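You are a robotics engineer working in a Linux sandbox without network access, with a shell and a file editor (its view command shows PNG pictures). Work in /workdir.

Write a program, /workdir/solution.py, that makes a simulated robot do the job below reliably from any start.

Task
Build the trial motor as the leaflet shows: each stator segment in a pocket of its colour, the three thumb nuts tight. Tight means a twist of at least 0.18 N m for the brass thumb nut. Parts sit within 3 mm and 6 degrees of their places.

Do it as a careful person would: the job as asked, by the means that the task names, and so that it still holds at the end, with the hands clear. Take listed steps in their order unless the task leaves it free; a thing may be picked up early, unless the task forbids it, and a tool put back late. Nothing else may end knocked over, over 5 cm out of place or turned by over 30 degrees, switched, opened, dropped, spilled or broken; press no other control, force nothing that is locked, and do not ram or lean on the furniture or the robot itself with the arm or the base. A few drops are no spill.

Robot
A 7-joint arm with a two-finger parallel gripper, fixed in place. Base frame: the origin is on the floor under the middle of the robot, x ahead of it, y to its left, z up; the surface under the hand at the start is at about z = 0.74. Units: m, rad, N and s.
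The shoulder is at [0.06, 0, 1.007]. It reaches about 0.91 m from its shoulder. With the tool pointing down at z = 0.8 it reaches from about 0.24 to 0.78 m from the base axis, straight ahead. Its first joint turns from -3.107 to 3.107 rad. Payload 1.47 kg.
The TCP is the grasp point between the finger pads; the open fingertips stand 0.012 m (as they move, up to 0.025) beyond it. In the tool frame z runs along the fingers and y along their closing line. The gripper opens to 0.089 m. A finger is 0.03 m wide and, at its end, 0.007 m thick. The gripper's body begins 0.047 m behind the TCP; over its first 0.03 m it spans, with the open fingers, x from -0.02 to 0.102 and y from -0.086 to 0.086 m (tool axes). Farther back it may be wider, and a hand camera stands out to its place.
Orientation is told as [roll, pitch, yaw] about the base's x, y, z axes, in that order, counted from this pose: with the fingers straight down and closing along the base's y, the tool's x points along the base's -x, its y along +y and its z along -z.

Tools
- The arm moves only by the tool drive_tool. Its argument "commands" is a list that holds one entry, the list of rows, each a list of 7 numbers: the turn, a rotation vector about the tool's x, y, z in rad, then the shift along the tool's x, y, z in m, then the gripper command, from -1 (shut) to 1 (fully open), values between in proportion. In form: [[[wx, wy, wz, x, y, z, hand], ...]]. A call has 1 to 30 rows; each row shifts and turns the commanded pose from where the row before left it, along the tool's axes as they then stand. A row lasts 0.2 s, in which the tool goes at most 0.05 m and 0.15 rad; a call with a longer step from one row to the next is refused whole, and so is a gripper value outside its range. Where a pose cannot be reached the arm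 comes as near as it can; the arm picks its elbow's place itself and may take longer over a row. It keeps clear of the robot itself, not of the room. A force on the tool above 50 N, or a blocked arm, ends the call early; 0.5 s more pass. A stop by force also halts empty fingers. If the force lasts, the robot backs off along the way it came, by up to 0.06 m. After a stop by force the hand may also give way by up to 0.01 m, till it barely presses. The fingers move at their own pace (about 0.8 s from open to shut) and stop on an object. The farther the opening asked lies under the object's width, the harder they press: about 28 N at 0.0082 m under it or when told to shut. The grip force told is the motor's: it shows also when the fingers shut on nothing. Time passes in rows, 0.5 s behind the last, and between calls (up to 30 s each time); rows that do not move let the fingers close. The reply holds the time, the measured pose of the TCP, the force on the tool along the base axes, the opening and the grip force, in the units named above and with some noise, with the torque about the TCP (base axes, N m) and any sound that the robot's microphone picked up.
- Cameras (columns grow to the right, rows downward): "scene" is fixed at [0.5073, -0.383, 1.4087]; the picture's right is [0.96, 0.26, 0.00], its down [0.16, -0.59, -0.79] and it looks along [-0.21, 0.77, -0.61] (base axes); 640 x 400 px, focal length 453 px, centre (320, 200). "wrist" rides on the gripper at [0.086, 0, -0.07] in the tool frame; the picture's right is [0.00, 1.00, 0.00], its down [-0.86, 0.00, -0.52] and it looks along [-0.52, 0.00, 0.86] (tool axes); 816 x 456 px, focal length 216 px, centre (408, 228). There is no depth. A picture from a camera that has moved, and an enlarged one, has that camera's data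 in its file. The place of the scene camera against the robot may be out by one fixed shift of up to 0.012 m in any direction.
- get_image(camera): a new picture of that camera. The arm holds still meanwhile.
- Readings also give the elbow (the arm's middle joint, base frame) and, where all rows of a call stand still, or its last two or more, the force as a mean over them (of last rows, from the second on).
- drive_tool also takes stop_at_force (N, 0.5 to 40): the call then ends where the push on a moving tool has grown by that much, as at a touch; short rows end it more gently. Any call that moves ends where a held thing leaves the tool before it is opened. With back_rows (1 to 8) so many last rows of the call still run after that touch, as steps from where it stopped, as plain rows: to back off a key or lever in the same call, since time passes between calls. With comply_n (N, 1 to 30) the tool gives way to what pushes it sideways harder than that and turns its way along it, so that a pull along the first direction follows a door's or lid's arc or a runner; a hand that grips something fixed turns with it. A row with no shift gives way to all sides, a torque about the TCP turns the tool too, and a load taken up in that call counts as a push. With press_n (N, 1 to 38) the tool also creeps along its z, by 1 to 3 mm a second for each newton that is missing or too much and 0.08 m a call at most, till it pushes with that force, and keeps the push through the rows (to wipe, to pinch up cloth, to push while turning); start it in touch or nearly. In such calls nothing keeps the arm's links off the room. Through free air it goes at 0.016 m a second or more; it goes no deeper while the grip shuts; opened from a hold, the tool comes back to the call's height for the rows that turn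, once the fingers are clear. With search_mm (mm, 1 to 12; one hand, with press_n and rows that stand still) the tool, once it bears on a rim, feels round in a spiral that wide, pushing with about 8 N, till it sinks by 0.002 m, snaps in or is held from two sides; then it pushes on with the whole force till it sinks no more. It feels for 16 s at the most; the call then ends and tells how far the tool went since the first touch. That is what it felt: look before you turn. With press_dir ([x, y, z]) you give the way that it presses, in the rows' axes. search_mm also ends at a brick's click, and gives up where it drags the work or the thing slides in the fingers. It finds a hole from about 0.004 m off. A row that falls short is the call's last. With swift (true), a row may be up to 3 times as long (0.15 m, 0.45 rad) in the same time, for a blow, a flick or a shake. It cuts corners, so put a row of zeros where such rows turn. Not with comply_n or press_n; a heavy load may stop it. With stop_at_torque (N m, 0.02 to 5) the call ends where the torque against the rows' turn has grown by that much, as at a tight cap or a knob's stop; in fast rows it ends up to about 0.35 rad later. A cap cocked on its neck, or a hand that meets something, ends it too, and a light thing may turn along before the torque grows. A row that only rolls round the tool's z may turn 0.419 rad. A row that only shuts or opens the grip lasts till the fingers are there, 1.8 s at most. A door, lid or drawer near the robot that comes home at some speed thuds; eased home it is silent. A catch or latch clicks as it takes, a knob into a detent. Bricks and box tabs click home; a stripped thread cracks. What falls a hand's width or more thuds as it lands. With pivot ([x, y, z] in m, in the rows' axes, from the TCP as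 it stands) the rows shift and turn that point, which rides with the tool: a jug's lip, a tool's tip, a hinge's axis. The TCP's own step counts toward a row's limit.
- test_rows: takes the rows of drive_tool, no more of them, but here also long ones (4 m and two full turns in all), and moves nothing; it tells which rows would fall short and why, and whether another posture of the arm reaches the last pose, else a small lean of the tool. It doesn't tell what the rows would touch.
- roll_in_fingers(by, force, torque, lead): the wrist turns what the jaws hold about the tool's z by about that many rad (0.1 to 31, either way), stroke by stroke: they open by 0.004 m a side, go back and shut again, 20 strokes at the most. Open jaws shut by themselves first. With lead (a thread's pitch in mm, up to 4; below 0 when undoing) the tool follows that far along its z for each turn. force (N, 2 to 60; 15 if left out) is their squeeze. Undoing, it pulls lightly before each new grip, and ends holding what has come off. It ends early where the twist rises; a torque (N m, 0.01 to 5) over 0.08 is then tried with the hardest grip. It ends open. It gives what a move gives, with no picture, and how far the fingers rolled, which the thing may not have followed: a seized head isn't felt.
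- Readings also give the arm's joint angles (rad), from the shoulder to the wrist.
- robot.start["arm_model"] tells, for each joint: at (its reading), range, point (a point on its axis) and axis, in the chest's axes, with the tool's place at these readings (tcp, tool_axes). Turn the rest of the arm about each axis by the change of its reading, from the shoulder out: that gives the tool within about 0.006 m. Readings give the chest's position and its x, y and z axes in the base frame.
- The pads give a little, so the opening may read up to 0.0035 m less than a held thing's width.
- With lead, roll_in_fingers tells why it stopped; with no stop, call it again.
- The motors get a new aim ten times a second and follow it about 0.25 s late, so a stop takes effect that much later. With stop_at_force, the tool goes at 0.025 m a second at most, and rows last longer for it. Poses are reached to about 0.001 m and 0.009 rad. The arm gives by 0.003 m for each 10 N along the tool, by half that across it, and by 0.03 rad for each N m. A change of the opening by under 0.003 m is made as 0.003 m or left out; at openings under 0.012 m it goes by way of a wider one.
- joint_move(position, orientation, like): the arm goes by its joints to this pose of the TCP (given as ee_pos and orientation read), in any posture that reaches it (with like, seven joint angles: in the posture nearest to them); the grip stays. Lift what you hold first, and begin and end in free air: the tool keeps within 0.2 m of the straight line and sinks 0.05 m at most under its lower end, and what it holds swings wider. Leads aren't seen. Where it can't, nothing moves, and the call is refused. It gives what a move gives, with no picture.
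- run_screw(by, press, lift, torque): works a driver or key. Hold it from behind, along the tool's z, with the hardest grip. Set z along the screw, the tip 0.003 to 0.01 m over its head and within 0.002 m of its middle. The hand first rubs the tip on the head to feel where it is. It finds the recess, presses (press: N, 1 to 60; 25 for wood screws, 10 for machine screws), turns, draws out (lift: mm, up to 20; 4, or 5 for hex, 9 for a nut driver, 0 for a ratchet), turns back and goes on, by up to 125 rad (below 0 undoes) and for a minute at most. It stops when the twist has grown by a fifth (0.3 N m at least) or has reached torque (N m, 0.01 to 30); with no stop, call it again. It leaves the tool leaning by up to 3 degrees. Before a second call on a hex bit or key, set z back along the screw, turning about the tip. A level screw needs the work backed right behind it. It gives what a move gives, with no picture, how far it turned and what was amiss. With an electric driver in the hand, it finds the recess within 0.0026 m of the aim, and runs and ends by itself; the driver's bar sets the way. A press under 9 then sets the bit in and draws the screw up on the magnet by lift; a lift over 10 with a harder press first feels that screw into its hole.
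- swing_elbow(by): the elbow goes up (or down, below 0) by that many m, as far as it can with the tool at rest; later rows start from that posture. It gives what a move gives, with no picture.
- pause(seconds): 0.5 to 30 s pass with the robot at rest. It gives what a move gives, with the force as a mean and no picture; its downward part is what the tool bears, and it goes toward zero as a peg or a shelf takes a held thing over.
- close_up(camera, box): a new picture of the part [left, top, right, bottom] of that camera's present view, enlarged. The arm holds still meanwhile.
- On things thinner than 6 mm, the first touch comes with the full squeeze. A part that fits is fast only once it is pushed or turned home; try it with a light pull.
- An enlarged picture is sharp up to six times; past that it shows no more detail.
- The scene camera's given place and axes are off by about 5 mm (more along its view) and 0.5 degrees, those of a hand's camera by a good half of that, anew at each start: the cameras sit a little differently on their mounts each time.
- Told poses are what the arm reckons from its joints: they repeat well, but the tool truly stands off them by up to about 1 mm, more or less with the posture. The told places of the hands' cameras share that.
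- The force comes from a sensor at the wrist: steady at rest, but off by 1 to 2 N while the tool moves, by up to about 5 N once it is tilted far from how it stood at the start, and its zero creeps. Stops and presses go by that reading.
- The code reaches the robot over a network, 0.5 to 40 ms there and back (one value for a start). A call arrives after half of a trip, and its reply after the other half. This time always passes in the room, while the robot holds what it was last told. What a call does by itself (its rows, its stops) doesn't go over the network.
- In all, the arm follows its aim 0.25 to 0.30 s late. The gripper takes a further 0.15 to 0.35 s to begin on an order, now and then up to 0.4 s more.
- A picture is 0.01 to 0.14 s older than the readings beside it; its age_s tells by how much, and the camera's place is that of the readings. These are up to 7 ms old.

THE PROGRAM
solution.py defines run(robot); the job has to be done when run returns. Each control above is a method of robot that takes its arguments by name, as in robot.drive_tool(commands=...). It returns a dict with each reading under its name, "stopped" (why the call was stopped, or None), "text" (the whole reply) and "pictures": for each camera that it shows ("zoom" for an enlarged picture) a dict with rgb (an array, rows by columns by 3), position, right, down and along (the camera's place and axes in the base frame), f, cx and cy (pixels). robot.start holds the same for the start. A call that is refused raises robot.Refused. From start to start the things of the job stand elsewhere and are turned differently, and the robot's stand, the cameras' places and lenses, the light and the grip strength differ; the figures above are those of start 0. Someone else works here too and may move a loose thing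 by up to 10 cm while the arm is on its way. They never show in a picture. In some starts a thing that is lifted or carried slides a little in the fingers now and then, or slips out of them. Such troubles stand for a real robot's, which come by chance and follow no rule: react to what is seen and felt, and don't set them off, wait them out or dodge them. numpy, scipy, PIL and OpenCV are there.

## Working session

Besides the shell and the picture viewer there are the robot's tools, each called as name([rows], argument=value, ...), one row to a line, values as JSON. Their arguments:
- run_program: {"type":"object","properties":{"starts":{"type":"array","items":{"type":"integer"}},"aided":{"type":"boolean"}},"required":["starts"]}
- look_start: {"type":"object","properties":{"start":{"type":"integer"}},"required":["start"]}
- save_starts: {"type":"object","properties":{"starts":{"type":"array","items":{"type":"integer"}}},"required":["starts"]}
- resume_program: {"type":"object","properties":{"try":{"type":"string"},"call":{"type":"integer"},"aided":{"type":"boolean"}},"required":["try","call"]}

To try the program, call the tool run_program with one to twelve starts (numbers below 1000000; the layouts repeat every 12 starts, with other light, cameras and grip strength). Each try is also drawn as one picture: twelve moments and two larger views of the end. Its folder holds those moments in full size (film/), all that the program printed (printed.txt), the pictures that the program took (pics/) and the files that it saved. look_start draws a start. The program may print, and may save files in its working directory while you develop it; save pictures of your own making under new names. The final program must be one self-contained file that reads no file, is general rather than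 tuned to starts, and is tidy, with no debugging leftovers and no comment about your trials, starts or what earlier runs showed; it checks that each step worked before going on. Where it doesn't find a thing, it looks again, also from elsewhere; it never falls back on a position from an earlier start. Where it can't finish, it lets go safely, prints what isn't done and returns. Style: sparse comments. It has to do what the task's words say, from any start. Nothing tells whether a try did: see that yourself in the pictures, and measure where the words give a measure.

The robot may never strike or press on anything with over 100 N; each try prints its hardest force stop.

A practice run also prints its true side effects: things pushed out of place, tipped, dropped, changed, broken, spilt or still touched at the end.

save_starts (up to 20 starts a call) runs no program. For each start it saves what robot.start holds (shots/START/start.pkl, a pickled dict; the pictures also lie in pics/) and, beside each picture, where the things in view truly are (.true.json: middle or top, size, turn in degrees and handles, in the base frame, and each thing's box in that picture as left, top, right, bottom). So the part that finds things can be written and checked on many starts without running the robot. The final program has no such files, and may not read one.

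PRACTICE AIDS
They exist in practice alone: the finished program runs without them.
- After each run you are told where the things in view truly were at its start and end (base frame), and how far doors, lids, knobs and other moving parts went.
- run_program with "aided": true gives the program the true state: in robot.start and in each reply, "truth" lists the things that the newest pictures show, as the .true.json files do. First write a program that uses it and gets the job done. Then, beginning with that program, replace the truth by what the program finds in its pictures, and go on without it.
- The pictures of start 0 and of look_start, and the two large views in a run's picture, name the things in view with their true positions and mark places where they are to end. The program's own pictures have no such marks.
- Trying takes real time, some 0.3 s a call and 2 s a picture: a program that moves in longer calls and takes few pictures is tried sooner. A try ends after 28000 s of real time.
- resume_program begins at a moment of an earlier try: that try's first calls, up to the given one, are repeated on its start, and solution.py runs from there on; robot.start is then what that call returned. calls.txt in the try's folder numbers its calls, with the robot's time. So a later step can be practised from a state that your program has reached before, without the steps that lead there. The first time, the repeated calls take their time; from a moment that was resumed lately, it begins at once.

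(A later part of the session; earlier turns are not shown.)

```bash
cd /workdir; cat src/g_bench.py
```

```text
# ---------------------------------------------------------------- the bench

SURVEY_BOX = [190, 16, 626, 260]
TABLE_COLOUR = np.array([75, 135, 95])
PLATE_HALF, PLATE_TOP, RIM_TOP = .09, .01, .044


@dataclass
class Load:
    """A part in the hand, with its pose in the tool frame."""
    kind: Kind
    held: Pose
    grasp: Grasp


class Bench:
    """Knows what stands where on the table, and moves the hand clear of it."""

    def __init__(self, robot):
        self.robot, self.arm = robot, Arm(robot)
        self.mount, self.gain, self.table = np.zeros(6), 1., TABLE_GUESS
        self.housing = self.plate = self.studs = self.leaflet = self.load = self.lost = self.before = None
        self.loose, self.stands, self.built, self.known_top, self.may_lie = [], [], [], [], set()

    def obstacles(self, without=None):
        clouds = [p.points for p in self.loose + self.stands + self.built if p is not without]
        if self.studs:
            clouds += [self.studs(HOUSING_BODY), self.plate(PLATE_BODY)]
        if self.leaflet:
            clouds.append(self.leaflet(LEAFLET_BODY))
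        return np.vstack(clouds + [np.zeros((1, 3))])

    def gap(self, pose, width, points):
        """The room between the arm's end and the points."""
        points = points[norm(points - pose.p) < .5]
        links = cdist(self.arm.links(pose), points).min(initial=1.) - LINK_RADIUS
        return min(box_gap(pose.inv()(points), hand_boxes(width)), links)

    def passes(self, pose, points, floor):
        width = max(self.arm.width, self.arm.asked)
        if lowest(pose, hand_boxes(width)) < self.table + floor:
            return False
        if self.load:
            at, body = pose @ self.load.held, self.load.kind.body
            box = np.array([[body.min(0), body.max(0)]])
            if lowest(at, box) < self.table + floor or box_gap(at.inv()(points), box) < .014:
                return False
        return self.gap(pose, width, points) > .014

    def drive(self, path):
        self.expect_free(self.arm.glide(path))

    def expect_free(self, stopped):
        self.check_hold(stopped)
        if stopped:
            raise Trouble(f'the arm was stopped: {stopped}')

    def check_hold(self, stopped=None):
        load, arm = self.load, self.arm
        if load and ('left the tool' in (stopped or '') or not load.grasp.inside and arm.width < load.grasp.width / 3):
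            self.load, self.lost = None, arm.pose.p
            raise Trouble(f'the {load.kind.name} has left the fingers')

    def travel(self, goal, floor=.06):
        """Goes up, round and down to the goal, no higher than the things on the way ask."""
        arm, points = self.arm, self.obstacles()
        distance, angle = apart(arm.pose, goal)
        if not self.load and (distance > .1 or angle > .5):
            self.unwind()
        arm.resync()
        way, need = arm.swing(arm.aim, goal), []
        for pose in way:
            while pose.p[2] < self.table + .42 and not self.passes(arm.drawn_in(pose), points, floor):
                pose = pose + .008 * UP
            need.append(pose.p[2])
        need = maximum_filter1d(need, 3)
        level = np.minimum(np.maximum.accumulate(need), np.maximum.accumulate(need[::-1])[::-1])
        way = [arm.drawn_in(pose + (z - pose.p[2]) * UP) for pose, z in zip(way, level)]
        path = straight(arm.aim, way[0]) + way[:1]
        for a, b in zip(way, way[1:]):
            path += straight(a, b, .048, .145)
        self.drive(path + way[-1:] + straight(way[-1], goal) + [goal])

    def rise(self, height):
        """Lifts the empty hand straight up."""
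        arm = self.arm
        arm.resync()
        goal = arm.drawn_in(arm.aim + height * UP)
        for _ in range(3):
            stopped = arm.follow(straight(arm.aim, goal, .02) + [goal])
            if 'left the tool' not in (stopped or ''):
                return self.expect_free(stopped)

    def rise_to(self, height):
        if self.arm.pose.p[2] < self.table + height - .005:
            self.rise(self.table + height - self.arm.pose.p[2])

    def unwind(self):
        if self.arm.awry():
            try:
                self.rise_to(.29)
            except Trouble:
                if self.arm.pose.p[2] < self.table + .2:
                    raise
            self.arm.straighten()

    def settle(self, goal):
        self.expect_free(self.arm.settle(goal))

    def view(self, point, zoom):
        return self.screened(View(self.arm.picture(point, zoom), self.mount, self.gain))

    def screened(self, view):
        width = self.load.grasp.width if self.load and self.load.grasp.inside else self.arm.width
        view.screens = [(self.arm.pose.inv(), lo - .0007, hi + .0007) for lo, hi in hand_boxes(width)[:8]]
        return view

    def overlook(self, p, side):
        """Takes a wide picture of a place from above."""
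        arm = self.arm
        yaw = arm.azimuth(p) - side * TAU / 4
        self.travel(arm.drawn_in(Pose(p * FLAT + (self.table + .2) * UP - .05 * heading(yaw), hand(yaw))), .13)
        return self.view(p, 1.4)

    def sweep(self, radius, height, side=1.):
        """Takes pictures of the whole table in reach."""
        arm, views = self.arm, []
        azimuths = np.linspace(-.5, 1.75, 8) if side > 0 else np.linspace(-.4, 1.8, 8)
        for az in azimuths[::1 if arm.azimuth(arm.pose.p) < .6 else -1]:
            self.travel(Pose(arm.around(az, radius, self.table + height), hand(az - side * TAU / 4)), .13)
            picture = self.robot.close_up(camera='wrist', box=SURVEY_BOX)['pictures']['zoom']
            views.append(self.screened(View(picture, self.mount, self.gain)))
        return views

    def explore(self):
        """Finds the housing, the leaflet and the parts, and calibrates the camera on the way."""
        arm = self.arm
        twist = arm.reply['joint angles'][6]
        start = Pose(arm.aim.p * FLAT + max(arm.aim.p[2], self.table + .3) * UP, rot(.15 * twist * UP) @ arm.aim.R)
        self.drive(straight(arm.aim, start))
        for radius, side in ((.56, 1), (.46, -1), (.62, -1)):
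            views = self.sweep(radius, .31, side)
            self.balance(views)
            found = [p for v in views for p in self.housings(v)]
            if found:
                break
        else:
            raise Trouble('the housing is not found')
        self.housing = max(found, key=lambda p: p.score).pose
        self.leaflet = find_leaflet(views, self.housing, arm.azimuth(self.housing.p))
        self.measure_housing()
        for view in views:
            view.remount(self.mount)
        self.leaflet = find_leaflet(views, self.housing, arm.azimuth(self.housing.p))
        self.take_stock(views)
        self.remember_fixture()

    def balance(self, views):
        greens = np.vstack([v.img[v.masks['table']][::20, :3] for v in views])
        change = TABLE_COLOUR / np.median(greens, 0) if len(greens) else np.ones(3)
        self.gain = self.gain * change
        for view in views:
            view.recolour(change)

    def housings(self, view):
        kind = KINDS['housing']
        for _, deepest, length in blobs(view, view.masks['pale'], self.table + RIM_TOP):
            if kind.looks.lengths[0] < length < kind.looks.lengths[1]:
                score, pose = match_housing(view, deepest * FLAT + self.table * UP, np.radians(kind.looks.turns), .016)
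                if score > kind.looks.good:
                    yield Part(kind, upright(pose.p, pose.yaw), score)

    def measure_housing(self):
        arm, views = self.arm, []
        middle = self.housing.p + .04 * UP
        stations = [(-2.5, .04, 0, .2), (-1.15, .16, .35, .18), (0, .04, 0, .2), (1.15, -.02, -.35, .2), (2.5, .04, 0, .2)]
        for turn, back, lean, height in stations[::1 if arm.polar(arm.pose)[5] > 0 else -1]:
            yaw = arm.azimuth(middle) + turn
            R = hand(yaw, -lean)
            self.travel(Pose(middle + height * UP + back * heading(yaw) - R @ CAMERA_AT, R), .125)
            views.append(self.view(middle, 1.7))
        self.mount, self.housing = calibrate(views, self.housing, .01)
        self.find_studs(views)
        self.table = self.housing.p[2]
        self.table = self.touch(self.studs(.06 * heading(TAU / 6) + RIM_TOP * UP), self.studs.yaw + TAU / 6) - RIM_TOP
        self.mount, self.housing = calibrate(views, upright(self.housing.p * FLAT + self.table * UP, self.housing.yaw), 1e-5)
        self.find_studs(views)
        self.pockets = [upright(self.housing(POCKET_RADIUS * heading(a)), self.housing.yaw + a - TAU / 4) for a in NINTHS]
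        marks = self.housing(.0605 * heading(NINTHS) + RIM_TOP * UP)
        paint = np.median([v.colours(v.project(marks))[:, :3] for v in views], 0)
        self.colours = [max(PAINT, key=lambda c: rgb @ PAINT[c][:3]) for rgb in paint]
        if any(self.colours.count(c) != 3 for c in PAINT):
            raise Trouble('the colours of the pockets are not clear')

    def find_studs(self, views):
        def best(outline, yaws):
            poses = [upright(self.housing.p, a) for a in yaws]
            return max(poses, key=lambda pose: sum(v.search(outline, [pose], 0, step)[0] for v in views))
        step = .5 * MM
        self.studs = best(stud_outline, self.housing.yaw + TAU / 18 + NINTHS[:3])
        step = 2 * MM
        self.plate = best(plate_outline, np.radians(np.arange(0, 90, 1.5)))

    def touch(self, point, radial):
        """Feels the height of a surface with the closed fingertips."""
        arm = self.arm
        yaw = arm.azimuth(point) + wrap(radial + TAU / 4 - arm.azimuth(point), np.pi)
        over = Pose(point + (tip(0) + .008) * UP, hand(yaw))
        arm.asked = 0.
        self.travel(over, .125)
        self.settle(over)
        if not arm.feel(over + -.016 * UP, 4):
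            raise Trouble('the housing is not felt')
        height = arm.pose.p[2] - tip(0)
        self.drive(straight(arm.aim, over + .07 * UP))
        return height

    def fixture_views(self, stations):
        self.arm.asked, views = OPEN, []
        for pose in stations:
            self.travel(pose)
            self.settle(pose)
            views.append(self.view(self.housing.p + .04 * UP, 1.6))
        return views

    def remember_fixture(self):
        """Keeps two pictures of the motor from above, against which a part that falls on it will show."""
        R = hand(self.arm.azimuth(self.housing.p) - np.copysign(1.2, self.arm.polar(self.arm.pose)[5]), .2)
        stations = [Pose(self.housing.p + .3 * UP + R @ (side * EY - CAMERA_AT), R) for side in (-.06, .06)]
        self.before = (stations, self.fixture_views(stations))

    def find_stray(self, name):
        """Looks for a part that lies on the motor or its plate."""
        kind, (stations, before) = KINDS[name], self.before
        views, reach = self.fixture_views(stations), PLATE_HALF + .03
        news = [novelty(a, b, self.table + .04, lambda P: abs(self.plate.inv()(P)[..., :2]).max(-1) < reach + .02)
                * ~b.masks['table'] for a, b in zip(before, views)]
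        across = np.arange(-reach, reach, .004)
        grid = self.plate(np.stack(np.meshgrid(across, across, np.arange(.015, .15, .004)), -1).reshape(-1, len(across), 3))
        blurred = [cv2.GaussianBlur(m.astype(np.float32), (0, 0), .6 * kind.radius / v.pixel(self.housing.p)) for m, v in zip(news, views)]
        start = grid.reshape(-1, 3)[np.prod([v.colours(v.project(grid), m) for m, v in zip(blurred, views)], 0).argmax()]
        colours = ('neutral', 'copper', name) if name in PAINT else ('neutral', *kind.looks.masks)
        maps = [.8 * m + .6 * np.any([v.masks[c] for c in colours], 0) - .8 for m, v in zip(news, views)]
        area, pose = fit_body(views, maps, kind.body, start)
        return stray_part(name, pose) if area > .1 * kind.radius ** 2 else None

    def on_fixture(self, p):
        if abs(self.plate.inv()(p)[:2]).max() < PLATE_HALF:
            return True
        if self.leaflet:
            x, y, _ = self.leaflet.inv()(p)
            return abs(x) < LEAFLET_WIDTH / 2 + .005 and y > -.005
        return False

    def may_stand(self, p):
        return .24 < norm((p - self.arm.shoulder)[:2]) < .97 and not self.on_fixture(p)

    def missing(self, name, parts=()):
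        return KINDS[name].count - sum(p.kind.name == name for p in [*self.built, *parts])

    def lying_parts(self, view, standing, wanted):
        sure = [p for p in standing if p.score > .78]
        kinds = [k for name in self.may_lie if self.missing(name) for k in FALLEN.get(name, ()) if k not in AT_FIRST_SIGHT]
        return detect(view, self.table, kinds, lambda p: wanted(p) and all(norm(p - s.pose.p) > s.rank for s in sure))

    def take_stock(self, views):
        """Makes the list of loose parts anew from pictures of the whole table."""
        def best(found):
            kept = []
            for part in sorted(found, key=lambda p: (-p.rank, p.slant / 3 - p.score)):
                if self.missing(part.kind.name, kept) and not any(overlap(part, other) for other in kept):
                    kept.append(part)
            return kept
        found = [p for v in views for p in detect(v, self.table, [KINDS['stand']] + AT_FIRST_SIGHT, self.may_stand)]
        standing = best(found)
        self.may_lie |= {k.name for k in LOOSE if self.missing(k.name, standing)}
        kept = best(found + [p for v in views for p in self.lying_parts(v, standing, self.may_stand)])
        self.stands = [p for p in kept if not p.kind.grasps] or self.stands
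        self.loose = [p for p in kept if p.kind.grasps]
        self.known_top += [p.pose.p for p in kept if p.score > .75 and not p.kind.rest]

    def notice(self, view, near, within):
        """Brings the list of loose parts up to date round a place, and gives those that the picture shows."""
        def wanted(p):
            return norm((p - near)[:2]) < within and self.may_stand(p)
        for part in self.loose[:]:
            top = part.points[part.kind.body[:, 2] > part.kind.looks.face - .006]
            shown = view.shows(top)
            bare = view.colours(view.project(top), view.masks['table'].astype(np.float32))[shown]
            if shown.mean() > .6 and wanted(part.pose.p) and bare.mean() > .85:
                self.loose.remove(part)
        found, seen = detect(view, self.table, [k for k in AT_FIRST_SIGHT if self.missing(k.name)], wanted), []
        for part in sorted(found + self.lying_parts(view, found, wanted), key=lambda p: (-p.rank, -p.score)):
            clash = [other for other in self.loose + self.stands if overlap(part, other)]
            if not any(other in seen or other.rank > part.rank + MM for other in clash):
                self.loose = [other for other in self.loose if other not in clash] + [part]
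                seen.append(part)
        return seen


def overlap(a, b):
    """Whether two finds claim the same room."""
    if norm((a.pose.p - b.pose.p)[:2]) > a.kind.radius + b.kind.radius:
        return False
    small, large = sorted((a, b), key=lambda p: p.kind.radius)
    if a.kind.name != b.kind.name and small.score > .85 and norm(a.pose.p - b.pose.p) > .03:
        return False
    return norm((large.points - small.pose.p)[:, :2]).min() < max(.004, .6 * min(small.kind.radius, .02))
```

```bash
cd /workdir; cat src/h_handling.py
```

```text
# ---------------------------------------------------------------- taking and putting down

FIRM_HOLD = (.002, .0006, .0003, .003, .004, .02)
LOOSE_HOLD = (.003, .002, .003, .02, .08, .04)


def cramped(gap):
    return 1500 * max(0., .006 - gap) + 30 * (gap < .0005)


class Handling(Bench):
    """Plans grasps, takes parts up and puts them down."""

    def __init__(self, robot):
        super().__init__(robot)
        self.tried, self.bad_spots, self.searches = [], [], 0

    def strain(self, pose):
        """The cost of turning the wrist to a pose and of holding it there."""
        twist = self.arm.polar(pose)[5]
        return (.2 * abs(twist - self.arm.polar(self.arm.pose)[5]) + 3 * max(0., abs(twist) + pose.tilt - 2.3)
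                + 2 * pose.tilt * abs(twist) + 30 * max(0., .05 - self.arm.leeway(pose)))

    def plan_grasp(self, part, seats):
        """Gives the cheapest grasp on a part, with its cost."""
        arm, kind, options = self.arm, part.kind, []
        for grasp in kind.grasps:
            pose = part.pose @ grasp.pose
            if arm.reaches(pose) and arm.reaches(pose + .03 * UP):
                on_part = (kind.rest or ORIGIN).inv() @ grasp.pose
                suits = grasp.suits and any(arm.reaches(seat @ on_part) for seat in seats)
                detour = 0 if suits else 3 if grasp.rights or not kind.rest else 8
                failures = sum(d < .01 and a < .2 for d, a in (apart(pose, t) for t in self.tried))
                options.append((grasp.cost + detour + 2 * failures + self.strain(pose), replace(grasp, suits=suits), pose))
        points, best = self.obstacles(part), (np.inf, None)
        for cost, grasp, pose in sorted(options, key=lambda o: o[0]):
            for extra, play in ((0, .016), (1, .008)):
                if cost + extra < best[0]:
                    opening = min(OPEN, grasp.width + grasp.doubt / 2 + (-.011 if grasp.inside else play))
                    total = cost + extra + cramped(min(self.gap(pose + h * UP, opening, points) for h in (0, .025)))
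                    if total < best[0]:
                        best = (total, replace(grasp, opening=opening))
        return best

    def over(self, part, grasp, room):
        """The pose above a grasp at which the fingers are that far over the part's top."""
        goal = part.pose @ grasp.pose
        return goal + (part.points[:, 2].max() - lowest(goal, hand_boxes(grasp.width)[:1]) + room) * UP

    def station(self, part, grasp):
        """The pose from which the part is looked at before it is taken; its camera looks from above."""
        pose = self.over(part, grasp, .045)
        if pose.R[2, 0] < -.1:
            pose = Pose(part.pose.p + (part.kind.height + .06) * UP - .03 * heading(pose.yaw), hand(pose.yaw))
        return self.arm.drawn_in(pose)

    def approach(self, name, seats):
        """Goes over a part of this name, and looks till it is seen where the hand is."""
        part, unclear = None, []
        for _ in range(8):
            choice = [part] if part else [p for p in self.loose if p.kind.name == name]
            if not choice:
                self.look_for(name)
                continue
            (_, grasp), chosen = min(((self.plan_grasp(p, seats), p) for p in choice), key=lambda o: o[0][0])
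            if grasp is None:
                self.loose, part = [p for p in self.loose if p not in choice], None
                continue
            station, place = self.station(chosen, grasp), chosen.pose.p
            distance, angle = apart(self.arm.pose, station)
            if part and distance < .012 and angle < .4:
                return part, grasp
            self.arm.asked = grasp.opening
            self.travel(station)
            seen = self.notice(self.view(place + chosen.kind.looks.face * UP, 1.8), place, .13)
            if chosen in self.loose and any(norm(place - p) < .008 for p in unclear):
                return chosen, grasp
            self.loose = [p for p in self.loose if p is not chosen]
            seen = [p for p in seen if p.kind.name == name]
            part = next((p for p in seen if norm(p.pose.p - place) < .012), None)
            if not seen:
                unclear.append(place)
                self.look_round(name, place)
        raise Trouble(f'the {name} is not found in reach')

    def look_round(self, name, place):
        """Looks for a part, standing or fallen, near a place and then on the motor."""
        self.may_lie.add(name)
        self.arm.asked = OPEN
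        for side in (1, -1) if self.arm.polar(self.arm.pose)[5] > 0 else (-1, 1):
            self.notice(self.overlook(place, side), place, .3)
            if self.missing(name, self.loose) < 1:
                return
        self.clear_fixture(name)

    def clear_fixture(self, name):
        """Takes a part that has fallen on the motor back to the table."""
        stray = self.find_stray(name)
        grasp = stray and self.plan_grasp(stray, [])[1]
        if grasp:
            self.lost, self.arm.asked = stray.pose.p, grasp.opening
            self.travel(self.over(stray, grasp, .03))
            self.take(stray, grasp)
            self.lost = None
            self.put_down()

    def look_for(self, name):
        """Looks over the whole table, from another side each time."""
        self.searches += 1
        if self.searches > 8:
            raise Missing(f'no {name} part is found')
        self.may_lie.add(name)
        self.arm.asked = OPEN
        radius, height, side = ((.6, .27, -1), (.45, .27, 1), (.62, .31, 1), (.4, .31, -1))[self.searches % 4]
        self.take_stock(self.sweep(radius, height, side))
        if self.missing(name, self.loose):
            self.clear_fixture(name)

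    def take(self, part, grasp):
        arm, kind = self.arm, part.kind
        goal, over = part.pose @ grasp.pose, self.over(part, grasp, .008)
        self.tried.append(goal)
        arm.asked = grasp.opening
        if apart(arm.aim, over)[1] > .15:
            self.drive(straight(arm.aim, arm.drawn_in(over + .03 * UP)))
        self.drive(straight(arm.aim, over) + [over])
        self.settle(over)
        if arm.feel(goal, 5) and arm.pose.p[2] > goal.p[2] + .002 + grasp.doubt:
            raise Trouble(f'the fingers met something on the way to the {kind.name}')
        arm.grip(grasp.width + .016 if grasp.inside else 0.)
        if not grasp.inside and not max(.005, grasp.width - .006 - 2 * grasp.doubt) < arm.width < grasp.width + .004 + .001 * grasp.cost:
            arm.grip(grasp.opening)
            raise Trouble(f'the {kind.name} is not between the fingers')
        planned, actual = grasp.pose.inv(), arm.pose.inv() @ part.pose
        between_tips = grasp.pose([0, 0, tip(grasp.width)])
        R = rot(rotvec(actual.R @ planned.R.T) * EY) @ planned.R
        self.load = Load(kind, Pose(actual(between_tips) * (1 - EY) - R @ between_tips, R), grasp)
        if kind.rest and (grasp.suits or grasp.rights):
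            self.load = Load(KINDS[kind.name], self.load.held @ kind.rest, grasp)
        self.loose = [p for p in self.loose if p is not part]
        self.tried.pop()
        stuck = arm.move(arm.drawn_in(over), .005, stop_at_force=20)
        self.check_hold(stuck)
        if stuck:
            self.let_go(grasp.opening, .05)
            raise Trouble(f'the {kind.name} does not come up')

    def fetch(self, name, seats):
        """Takes a part in a grasp that suits its seat, first putting it where that is possible."""
        for _ in range(6):
            part, grasp = self.approach(name, seats)
            self.take(part, grasp)
            if grasp.suits:
                return
            self.put_down()
        raise Trouble(f'no good hold on the {name} is found')

    def attitudes(self, azimuth):
        """The hand's orientations in which the held part can be put down, with their costs."""
        load = self.load
        if load.grasp.rights:
            return [(hand(azimuth + t, lean), 2 * (max(load.grasp.rights) - lean))
                    for lean in load.grasp.rights for t in (0, -.4, .4, -.8, .8)]
        if load.kind.rest:
            yaws = azimuth + ALL_ROUND[::2]
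        else:
            twists = (0., -.4, .4) if load.held.tilt > .2 else (-TAU / 4, TAU / 4)
            yaws = azimuth - np.array(twists) - load.held.inv().yaw
        return [(rot(a * UP) @ load.held.R.T, 0.) for a in yaws]

    def free_place(self):
        """A pose for the held part on a bare spot of the table, from where it is easy to take."""
        arm, load, points = self.arm, self.load, self.obstacles()
        hull = ConvexHull(np.array(self.known_top + list(self.plate(PLATE_BODY)))[:, :2]).equations
        spots = np.array([arm.around(az, r, self.table) for az in np.arange(-.6, 1.8, .05) for r in np.arange(.36, .69, .025)])
        outside = (spots[:, :2] @ hull[:, :2].T + hull[:, 2]).max(1)
        room = cKDTree(points[:, :2]).query(spots[:, :2])[0] - min(load.kind.radius, .055)
        costs = 3 * norm(spots - arm.pose.p) + 60 * np.maximum(0, .045 - room) + 40 * np.maximum(0, outside + .03)
        costs += sum(10 * (norm(spots - spot) < .07) for spot in self.bad_spots)
        onward = [g for g in load.kind.grasps if load.kind.rest and (g.suits or g.rights)]
        best = (np.inf, None)
        for i in np.argsort(costs)[:80]:
            for R, cost in self.attitudes(arm.azimuth(spots[i])) if costs[i] < best[0] else ():
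                body = load.kind.body @ (R @ load.held.R).T
                place = Pose(spots[i] - body.min(0) - np.ptp(body, axis=0) * FLAT / 2, R @ load.held.R)
                pose = place @ load.held.inv()
                cost += costs[i] + self.strain(pose)
                if cost < best[0] and arm.reaches(pose):
                    cost += cramped(self.gap(pose, load.grasp.width + .02, points) - .004)
                    cost += cramped(cKDTree(place(load.kind.body)).query(points, distance_upper_bound=.03)[0].min() - .01)
                    if onward and cost < best[0]:
                        cost += min([8] + [self.strain(place @ g.pose) + cramped(self.gap(place @ g.pose, g.width + .016, points) - .004)
                                           for g in onward if arm.reaches(place @ g.pose) and arm.spare(place @ g.pose) > .025])
                    best = min(best, (cost, place), key=lambda o: o[0])
        if best[1] is None:
            raise Trouble('there is no room to put the part down')
        return best[1]

    def put_down(self):
        arm, load = self.arm, self.load
        place = self.free_place()
        goal, spot = place @ load.held.inv(), place.p * FLAT + self.table * UP
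        self.bad_spots.append(spot)
        self.travel(goal + .05 * UP)
        self.settle(goal + .05 * UP)
        margin = .012 + load.grasp.doubt
        touched = arm.feel(goal + -margin * UP, 4)
        self.check_hold(touched)
        if not touched or arm.pose.p[2] > goal.p[2] + margin:
            raise Trouble('the table is not felt where it should be')
        if load.grasp.suits or load.grasp.rights:
            self.bad_spots.pop()
        self.loose.append(Part(load.kind, upright(spot, place.yaw)))
        self.let_go(load.grasp.width + (-.011 if load.grasp.inside else .02), load.kind.height + .01)

    def let_go(self, opening, height):
        self.load = None
        self.arm.grip(opening)
        self.rise(height)

    def measure_load(self, margin):
        """Sees how the part lies in the fingers now, if it can; a slide has to match the picture better by that margin."""
        arm, load = self.arm, self.load
        kind, top = load.kind, upright(load.kind.height * UP)

        def outline(eye):
            return moved((shaded_nut_outline if kind.name == 'nut' else kind.outline)(top(eye)), top.inv())
        view = self.view((arm.pose @ load.held)([0, 0, kind.looks.face]), 1.7 if kind.radius > .05 else 2.5)
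        view.least_shown = .3
        slack = LOOSE_HOLD if load.grasp.inside else FIRM_HOLD
        score, pose = refine([view], outline, arm.pose @ load.held @ top, slack, (2.5, 2, 1.2, .7, .7), arm.pose.R)
        pads = upright((tip(arm.width) - .004) * UP)
        to_beat = max(score + margin, .55)
        for pitch in sorted(np.linspace(-.48, .48, 37), key=abs) if kind.name == 'rotor' else [0.]:
            poses = [arm.pose @ pads @ Pose(z * UP, rot(pitch * EY)) @ pads.inv() @ load.held @ top for z in np.arange(-.003, .01, .003)]
            slid = refine([view], outline, view.search(outline, poses, .009, .0015)[1], LOOSE_HOLD, (2, 1.2, .7, .7), arm.pose.R)
            if slid[0] > to_beat:
                score, pose = slid
                to_beat = score + .02
            if score > .8:
                break
        if score > .45:
            load.held = arm.pose.inv() @ pose @ top.inv()
        return score > .45
```

```bash
cd /workdir; cat src/z_job.py; cat dev/log.py dev/build.sh dev/drop.py
```

```text
# ---------------------------------------------------------------- the job

NUT_TORQUE = .28
NUDGES = np.array([[0, 0, 0], [0, 0, 0], [0, 0, 0], [1, 0, 0], [-.5, .87, 0], [-.5, -.87, 0]]) * MM


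@dataclass
class Fit:
    """How a part goes in. The heights are those of its foot over the table."""
    kind: str
    home: float         # where it rests
    entry: float        # where it may first touch
    caught: float       # below this it has found its seat
    release: float      # the opening that lets it go
    pusher: float       # the opening for pressing on it
    top: float          # the face that is pressed on, over its foot
    drop: float = 0.    # how far it slides home by itself
    force: float = 8.   # the push that sets it in
    firm: float = 14.   # the push that brings it home

    @property
    def press_fit(self):
        return self.firm > 20


LEAFLET_STEPS = [
    Fit('bearing', .022, .044, .0292, .04, 0., .016, firm=44.),
    *[Fit(colour, .03, .074, .046, .038, 0., .044, drop=.009) for colour in ('red', 'yellow', 'blue') for _ in range(3)],
    Fit('rotor', .02, .074, .03, .034, 0., .118, drop=.0005),
    Fit('ring', .074, .1085, .09, .028, .07, .011, force=10.),
    *[Fit('spacer', .078, .1085, .097, .025, .01, .016, force=6.)] * 3,
    Fit('shield', .094, .138, .101, .056, .033, .018),
    Fit('bearing', .104, .138, .135, .042, .015, .016, firm=35.),
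    *[Fit('nut', .1, .1085, .1072, .04, .04, .016, force=4.)] * 3]


class Job(Handling):
    """Goes through the leaflet's steps."""

    def __init__(self, robot):
        super().__init__(robot)
        self.seat, self.regrasps = None, 0

    def seats(self, fit):
        """The poses that the part may end in."""
        if fit.kind in PAINT:
            poses = [p for p, c in zip(self.pockets, self.colours) if c == fit.kind]
        elif fit.kind in ('ring', 'shield'):
            poses = [self.studs @ upright([0, 0, 0], a) for a in THIRDS]
        else:
            places = self.studs(STUD_RADIUS * heading(THIRDS)) if fit.kind in ('spacer', 'nut') else [self.housing.p]
            poses = [upright(p, a) for p in places for a in ALL_ROUND]
        poses = [pose + fit.home * UP for pose in poses]
        return [pose for pose in poses if all(p.kind.name != fit.kind or norm(pose.p - p.pose.p) > .01 for p in self.built)]

    def choose_seat(self, fit):
        on_part, points = self.load.held.inv(), self.obstacles()
        options = [(self.strain(s @ on_part) + cramped(self.gap(s @ on_part + fit.drop * UP, fit.release, points)), s)
                   for s in self.seats(fit) if self.arm.reaches(s @ on_part)]
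        if not options:
            raise Trouble(f'the {fit.kind} is held the wrong way for its seat')
        return min(options, key=lambda o: o[0])[1]

    def foot(self):
        return (self.arm.pose @ self.load.held).p[2] - self.table

    def line_up(self, fit, seat):
        """Sees how the part lies in the fingers, and gives the hand's pose that puts it on its seat."""
        doubtful = not self.measure_load(.13 if self.regrasps < 2 else .25)
        held = self.load.held
        doubtful |= fit.kind == 'nut' and (held.tilt > .05 or norm(held.p[:2]) > .002)
        goal = seat @ held.inv()
        if doubtful and self.regrasps < 4 or not self.arm.reaches(goal):
            self.regrasps += 1
            raise Trouble(f'the {fit.kind} has slid in the fingers')
        return goal

    def insert(self, fit, seat):
        """Lowers the held part into its seat till it is caught there."""
        arm = self.arm
        near, clear = ((fit.entry - fit.home + h) * UP for h in (.008, .016))
        self.travel(seat @ self.load.held.inv() + clear)
        for nudge in NUDGES:
            goal = self.line_up(fit, seat) + nudge
            if apart(arm.pose, goal)[1] < .06:
                self.settle(goal + near)
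                self.check_hold(arm.feel(goal + fit.drop * UP, fit.force))
                if self.foot() < fit.caught:
                    return
            self.drive(straight(arm.aim, goal + clear, .015, .06) + [goal + clear])
        raise Trouble(f'the {fit.kind} does not go into its seat')

    def leave(self, fit, seat):
        """Takes the caught part as far as the hold on it allows, and lets go."""
        goal, self.load = seat @ self.load.held.inv(), None
        if fit.press_fit:
            self.push(goal.p * FLAT + (self.arm.pose.p[2] - .005) * UP, 15)
        elif fit.kind == 'nut':
            self.turn(seat)
        self.let_go(fit.release, .07)

    def push(self, goal, limit):
        """Pushes straight down till the TCP is at the goal or the force at its limit, and eases off."""
        arm = self.arm
        R, out = arm.pose.R, heading(arm.azimuth(goal))
        for _ in range(30):
            step = min(.004, (limit - arm.force[2]) / 1700, arm.pose.p[2] - goal[2] + .001)
            if arm.pose.p[2] < goal[2] or arm.force[2] > limit - 1.2:
                break
            side = (.5 * (goal - arm.pose.p) + arm.force / 4000) * FLAT - .15 * step * out
            if arm.move(arm.aim + (side - step * UP)):
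                break
        arm.follow(straight(arm.aim, Pose(goal * FLAT + arm.pose.p[2] * UP, R), .01))

    def come_over(self, fit, seat, tips, anew=False):
        """Goes over a seated part, and gives the pose in which the fingertips are that high over its foot."""
        arm, points = self.arm, np.vstack([self.obstacles(), seat(KINDS[fit.kind].body)])
        poses = [Pose(seat.p + (tips + tip(fit.pusher)) * UP, hand(a)) for a in seat.yaw + ALL_ROUND]
        goal = min(filter(arm.reaches, poses), key=lambda p: self.strain(p) + 2 * anew * abs(np.cos(p.yaw - arm.pose.yaw))
                   + cramped(self.gap(p + .003 * UP, fit.pusher, points)))
        over = goal + (fit.entry - fit.home + fit.top - tips + .005) * UP
        arm.grip(fit.pusher)
        self.travel(over)
        self.settle(over)
        return goal

    def press(self, fit, seat, attempt):
        """Presses on the part with the fingertips, harder and from another side each time, and feels how high it then stands."""
        arm = self.arm
        level = self.come_over(fit, seat, fit.top, attempt > 0)
        down = level + -.004 * UP
        if arm.feel(down, 4):
            self.push(down.p, min(44, fit.firm + 4 * attempt))
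            self.rise(.005)
            arm.feel(down, 3)
        proud = arm.pose.p[2] - level.p[2]
        self.rise(.06)
        return proud

    def turn(self, seat):
        """Turns the nut between the fingers till it is tight, and tells how far they rolled."""
        arm, rolled, stalls = self.arm, 0., 0
        for _ in range(6):
            reply = self.robot.roll_in_fingers(by=13., force=15., torque=NUT_TORQUE, lead=1.)
            stopped = arm.read(reply) or ''
            arm.aim, arm.asked = arm.pose, arm.width
            rolled += reply['fingers rolled']
            if arm.width < .02:
                self.lost = seat.p
                raise Trouble('the nut is not between the fingers')
            stalls += any(float(torque) > .21 for torque in re.findall(r'slip, at about ([\d.]+) N m', stopped))
            if 'twist at the wrist rose' in stopped or stalls > 1:
                return rolled
            self.settle(Pose(seat.p + (.0075 + tip(.026)) * UP, hand(arm.pose.yaw)))
        raise Trouble('the nut does not get tight')

    def tighten(self, fit, seat):
        """Takes a nut that is on its stud, and turns it tight."""
        goal = self.come_over(fit, seat, .006)
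        if self.arm.feel(goal, 5):
            raise Trouble('the fingers do not get round the nut')
        rolled = self.turn(seat)
        self.let_go(fit.release, .07)
        return rolled

    def inspect(self, fit, seat):
        """How high the picture shows the part over its seat; None if it does not show it there."""
        kind, arm = KINDS[fit.kind], self.arm
        if norm((arm.pose.p - seat.p)[:2]) > .02 or arm.pose.tilt > .2:
            self.travel(Pose(seat.p + (kind.height + .09) * UP, hand(arm.azimuth(seat.p))))
        view = self.view(seat([0, 0, kind.looks.face]), 1.7 if kind.radius > .05 else 2.5)
        score, pose = max((refine([view], kind.outline, seat + h * UP, (.0004, .0004, .003, .004, .004, .02))
                           for h in np.arange(0, fit.entry - fit.home + .004, .004)), key=lambda f: f[0])
        return pose.p[2] - seat.p[2] if score > .5 else None

    def secure(self, fit, seat):
        """Makes sure that the part sits right down in its seat."""
        for attempt in range(8 if fit.press_fit else 4):
            proud = None if fit.press_fit else self.inspect(fit, seat)
            if proud is not None and abs(proud) < .002:
                return
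            if fit.kind == 'nut':
                if self.tighten(fit, seat) < 2 and proud is None:
                    return
                continue
            proud = self.press(fit, seat, attempt)
            if abs(proud) < .0015:
                return
            if proud < 0:
                break
        self.seat, self.lost = None, seat.p
        raise Trouble(f'the {fit.kind} does not sit right')

    def recover(self, fit):
        """Empties the hand after a step has gone wrong, and finds out where the part is."""
        if self.load:
            self.put_down()
            self.seat = None
        self.rise_to(.19)
        if self.lost is not None:
            if not self.seat or norm((self.lost - self.seat.p)[:2]) > .05 or self.inspect(fit, self.seat) is None:
                self.seat = None
                self.look_round(fit.kind, self.lost)
            self.lost = None

    def mount_part(self, fit):
        if not self.seat:
            self.fetch(fit.kind, self.seats(fit))
            self.seat = self.choose_seat(fit)
            self.insert(fit, self.seat)
            self.leave(fit, self.seat)
        self.secure(fit, self.seat)
        self.remember_fixture()
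        self.built.append(Part(KINDS[fit.kind], self.seat))
        self.seat, self.regrasps, self.searches = None, 0, 0

    def check_nuts(self, fit):
        """Goes round the nuts again till none of them turns."""
        for _ in range(3):
            if max(self.tighten(fit, p.pose) for p in self.built if p.kind.name == 'nut') < 2:
                return
        raise Trouble('the nuts do not stay tight')

    def persist(self, step, fit):
        for attempt in range(16):
            try:
                if attempt:
                    self.recover(fit)
                return step(fit)
            except (Trouble, self.robot.Refused) as trouble:
                print(f'Trying again, as {trouble}.')
        raise Trouble(f'the step with the {fit.kind} keeps failing')

    def build(self):
        self.explore()
        for fit in LEAFLET_STEPS[len(self.built):]:
            self.persist(self.mount_part, fit)
        self.persist(self.check_nuts, LEAFLET_STEPS[-1])

    def withdraw(self):
        """Leaves the hand empty and clear of everything."""
        for _ in range(4):
            try:
                if self.load:
                    self.put_down()
                return self.rise_to(.25)
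            except (Trouble, self.robot.Refused) as trouble:
                print(f'The hand is not clear yet, as {trouble}.')


def run(robot):
    job = Job(robot)
    try:
        job.build()
        print('The motor is built, and its nuts are tight.')
    except (Trouble, Missing, robot.Refused) as trouble:
        left = [fit.kind for fit in LEAFLET_STEPS[len(job.built):]] + ['the last check of the nuts']
        print(f'Stopped, as {trouble}. Not done: {", ".join(left)}.')
    job.withdraw()


# ---- dev logging
import time as _time
np.set_printoptions(suppress=True,precision=1,linewidth=200)
_NAMES={'bearing':'bearing','red':'red st','yellow':'yellow st','blue':'blue st','rotor':'magnet','ring':'terminal','spacer':'spacer','shield':'shield','nut':'nut'}
_LOG=open('log.txt','w'); _TR=open('trace.txt','w')
def _p(*a): print(*a,file=_LOG,flush=True)
class _R:
    def __init__(s,r): s.r=r; s.start=r.start; s.Refused=r.Refused; s.n=0; s.truth=[]; s.t=0
    def __getattr__(s,k):
        f=getattr(s.r,k)
        def g(**a):
            d=f(**a); s.n+=1; s.t=d.get('t',s.t)
            if k=='close_up': s.truth=d.get('truth',[])
            st=d.get('stopped')
            if k!='close_up' and 'ee_pos' in d: print('#%d %.1f %s'%(s.n,s.t,k[:5]),len(a.get('commands',[[]])[0]),np.array(d['ee_pos'])*1e3,np.degrees(d['orientation']),'F',np.array(d['wrist_force']),'T',np.array(d['ft_torque'])*100,'w%.1f g%.0f'%(d['gripper_width']*1e3,d['gripper_force']),'q',' '.join('%.2f'%x for x in d['joint angles']),(st or '')[:200],file=_TR,flush=True)
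            if st and 'changed by as much' not in st: _p('   !! #%d'%s.n,k,st[:110])
            for l in d['text'].split('\n'):
                if any(w in l.lower() for w in ('sound','heard','short','thud','click','crack')): _p('   ~~ #%d'%s.n,l[:150])
            if k=='joint_move': _p('   joint_move #%d'%s.n,np.round(d['joint angles'],1))
            if k=='roll_in_fingers': _p('   roll',d.get('fingers rolled'),d.get('strokes'),np.array(d['ee_pos'])*1e3)
            return d
        return g
def _true(job,name,p):
    c=[t for t in job.robot.truth if _NAMES.get(name.split()[-1],'?') in t['name']]
    if not c: return ''
    t=min(c,key=lambda t:norm(np.array(t['centre'])-p)); e=(np.array(t['centre'])-p)*1e3
    return 'true-est %s yaw %s tilt %s'%(e,t['yaw'],t['tilt']) if norm(e)<60 else ''
def _mid(kind,pose): return pose((kind.body.min(0)+kind.body.max(0))/2)
def _wrap(cls,name,after):
    f=getattr(cls,name)
    def g(s,*a,**k):
        t=_time.process_time(); before=s.load.held if s.load else None
        try: r=f(s,*a,**k)
        except Trouble as e: _p('#%d t%.0f %s RAISES %s'%(s.robot.n,s.robot.t,name,e),s.arm.pose.p*1e3,'w%.1f'%(s.arm.width*1e3)); raise
        m=after(s,r,before,*a)
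        if m is not None: _p('#%d t%.0f %s'%(s.robot.n,s.robot.t,name),m)
        return r
    setattr(cls,name,g)
def _ix(p): return FALLEN[p.kind.name].index(p.kind) if p.kind in FALLEN.get(p.kind.name,()) else -1
def _pl(s,p): return '%s%d(%d,%d)'%(p.kind.name[:3]+('/%d/'%_ix(p) if p.kind.rest else ''),p.score*100,p.pose.p[0]*1e3,p.pose.p[1]*1e3)
def _q(s): return np.round(s.arm.reply['joint angles'],1)[[2,4,6]]
_wrap(Bench,'measure_housing',lambda s,r,b:'mount %s H %s %.1f studs %.1f plate %.1f %s CAL=%s'%(s.mount*1e3,s.housing.p*1e3,np.degrees(s.housing.yaw),np.degrees(s.studs.yaw),np.degrees(s.plate.yaw),''.join(c[0] for c in s.colours),np.round(np.r_[s.mount,s.housing.p,s.housing.yaw,s.gain],5).tolist()))
_wrap(Bench,'touch',lambda s,r,b,p,a:'%.1f expected %.1f'%(r*1e3,p[2]*1e3))
_wrap(Bench,'take_stock',lambda s,r,b,v:'%d '%len(s.loose)+' '.join(_pl(s,p) for p in s.loose+s.stands)+(' leaflet %s'%(s.leaflet.p*1e3) if s.leaflet else ' NO LEAFLET'))
_wrap(Bench,'notice',lambda s,r,b,*a:' '.join(_pl(s,p) for p in r)+' | %d'%len(s.loose))
_wrap(Handling,'approach',lambda s,r,b,*a:'%s lean %.2f tw %.1f cost %.1f open %.0f suits %d rights %s %s'%(_pl(s,r[0]),(r[0].pose@r[1].pose).tilt,s.arm.polar(r[0].pose@r[1].pose)[5],r[1].cost,r[1].opening*1e3,r[1].suits,r[1].rights,_true(s,r[0].kind.name,_mid(r[0].kind,r[0].pose))))
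_wrap(Handling,'take',lambda s,r,b,*a:'w%.1f F%s q%s'%(s.arm.width*1e3,s.arm.force,_q(s)))
_wrap(Handling,'put_down',lambda s,r,b:_pl(s,s.loose[-1])+' q%s'%_q(s))
_SC=[]
_refine=refine
def refine(*a,**k):
    r=_refine(*a,**k); _SC.append(r[0]); return r
def _sc(n=2):
    r=' '.join('%.2f'%x for x in _SC[-n:]); return r
def _clr(cls,name):
    f=getattr(cls,name)
    def g(*a): _SC.clear(); return f(*a)
    setattr(cls,name,g)
_clr(Handling,'measure_load'); _clr(Job,'inspect')
_wrap(Handling,'measure_load',lambda s,r,b,m:'%s %s d%s r%s w%.1f %s'%('' if r else 'UNSEEN','%.2f>%.2f'%(_SC[0],max(_SC)),(s.load.held.p-b.p)*1e3,np.degrees(rotvec(s.load.held.R@b.R.T)),s.arm.width*1e3,_true(s,s.load.kind.name,_mid(s.load.kind,s.arm.pose@s.load.held))))
_wrap(Job,'foot',lambda s,r,b:'%.1f F%s'%(r*1e3,s.arm.force))
_wrap(Job,'push',lambda s,r,b,g,l:'left %.1f w%.1f'%((s.arm.pose.p[2]-g[2])*1e3,s.arm.width*1e3))
_wrap(Job,'press',lambda s,r,b,*a:'proud %.1f'%(r*1e3))
_wrap(Job,'turn',lambda s,r,b,*a:'%.1f'%r)
_wrap(Job,'inspect',lambda s,r,b,f,seat:'%s %.2f high %s %s'%(f.kind,max(_SC),r and '%.1f'%(r*1e3),_true(s,f.kind,_mid(KINDS[f.kind],seat))))
_fb=fit_body
def fit_body(v,m,b,st):
    r=_fb(v,m,b,st); _p('   fit area %.0f start %s tilt %.0f'%(r[0]*1e6,st*1e3,np.degrees(np.arccos(r[1].R[2,2])))); return r
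_wrap(Bench,'find_stray',lambda s,r,b,n:'none' if r is None else '%s size %s %s'%(r.pose.p*1e3,np.ptp(r.kind.body,axis=0)*1e3,_true(s,n,_mid(r.kind,r.pose))))
import json as _json
def _P(p): return None if p is None else np.r_[p.p,rotvec(p.R)].round(6).tolist()
def _U(v): return None if v is None else Pose(np.array(v[:3]),rot(v[3:]))
def _dump(s):
    L=lambda ps:[(p.kind.name,_ix(p),_P(p.pose)) for p in ps]
    d=dict(mount=s.mount.tolist(),gain=np.array(s.gain).tolist(),table=float(s.table),poses=[_P(x) for x in (s.housing,s.plate,s.studs,s.leaflet)],pockets=[_P(x) for x in s.pockets],colours=s.colours,loose=L(s.loose),stands=L(s.stands),built=L(s.built),top=np.round(s.known_top,3).tolist(),lie=list(s.may_lie),asked=float(s.arm.asked))
    open('states.txt','a').write('%d %s\n'%(s.robot.n,_json.dumps(d)))
def _restore(s):
    d=STATE; L=lambda ps:[Part(KINDS[n] if i<0 else FALLEN[n][i],_U(v)) for n,i,v in ps]
    s.mount,s.gain,s.table=np.array(d['mount']),np.array(d['gain']),d['table']; s.housing,s.plate,s.studs,s.leaflet=map(_U,d['poses'])
    s.pockets=[_U(x) for x in d['pockets']]; s.colours=d['colours']; s.loose,s.stands,s.built=L(d['loose']),L(d['stands']),L(d['built'])
    s.known_top=[np.array(x) for x in d['top']]; s.may_lie=set(d['lie']); s.arm.asked=d['asked']; s.remember_fixture()
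_mp=Job.mount_part
def _mount(s,fit):
    _dump(s); _p('#%d ---- %s'%(s.robot.n,fit.kind))
    if len(s.built)>=STOP_AFTER: raise SystemExit
    return _mp(s,fit)
Job.mount_part=_mount
STATE=None; STOP_AFTER=99; FIRST=0
_run=run
def run(robot):
    t=_time.process_time()
    r=_R(robot); r.n=FIRST
    if STATE:
        r.start['pictures']['wrist']={'f':215.6,'cx':408.,'cy':228.}; Job.explore=_restore
    try: _run(r)
    except SystemExit: pass
    finally: _p('cpu %.0f'%(_time.process_time()-t))
#!/bin/bash
# usage: build.sh [extra.py ...]
cd /workdir
cat src/[a-z]_*.py "$@" > solution.py
python3 -m py_compile solution.py && wc -l solution.py


# ---- dev: drops parts over the fixture
_RNG=[]; _DONE=set()
def _drop(s,fit,dist):
    s.fetch(fit.kind,s.seats(fit)); s.seat=s.choose_seat(fit); arm=s.arm
    goal=s.seat@s.load.held.inv()
    pose=goal+(unit((arm.pose.p-goal.p)*FLAT)*dist+(fit.entry-fit.home+.016)*UP)
    pts=s.obstacles()
    while not s.passes(pose,pts,.06): pose=pose+.004*UP
    s.travel(pose); w=s.load.grasp.width+(-.011 if s.load.grasp.inside else .012)
    s.load=None; arm.grip(w); s.robot.pause(seconds=1.); s.lost=arm.pose.p
    s.view(s.housing.p+.04*UP,1.2)
    c=[t for t in s.robot.truth if _NAMES[fit.kind] in t['name'] and norm(np.array(t['centre'])-pose.p)<.25 and all(b.kind.name!=fit.kind or norm(_mid(b.kind,b.pose)-t['centre'])>.006 for b in s.built)]
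    _p('#%d DROPPED %s dist %.0f'%(s.robot.n,fit.kind,dist*1e3),[('r%.0f z%.0f tilt%s'%(norm((t['centre']-s.housing.p)[:2])*1e3,(t['centre'][2]-s.table)*1e3,t['tilt'])) for t in c])
    raise Trouble('it was dropped')
_mp3=Job.mount_part
def _m3(s,fit):
    if not _RNG: _RNG.append(np.random.default_rng(int(abs(s.housing.p[0])*1e6)+SEED))
    k=len(s.built)
    if k not in _DONE:
        _DONE.add(k); u,d=_RNG[0].random(2)
        if u<CHANCE.get(fit.kind,CHANCE['*']):
            _dump(s); _p('#%d ---- drop %s'%(s.robot.n,fit.kind)); _drop(s,fit,.008+FAR*d)
    return _mp3(s,fit)
Job.mount_part=_m3
```

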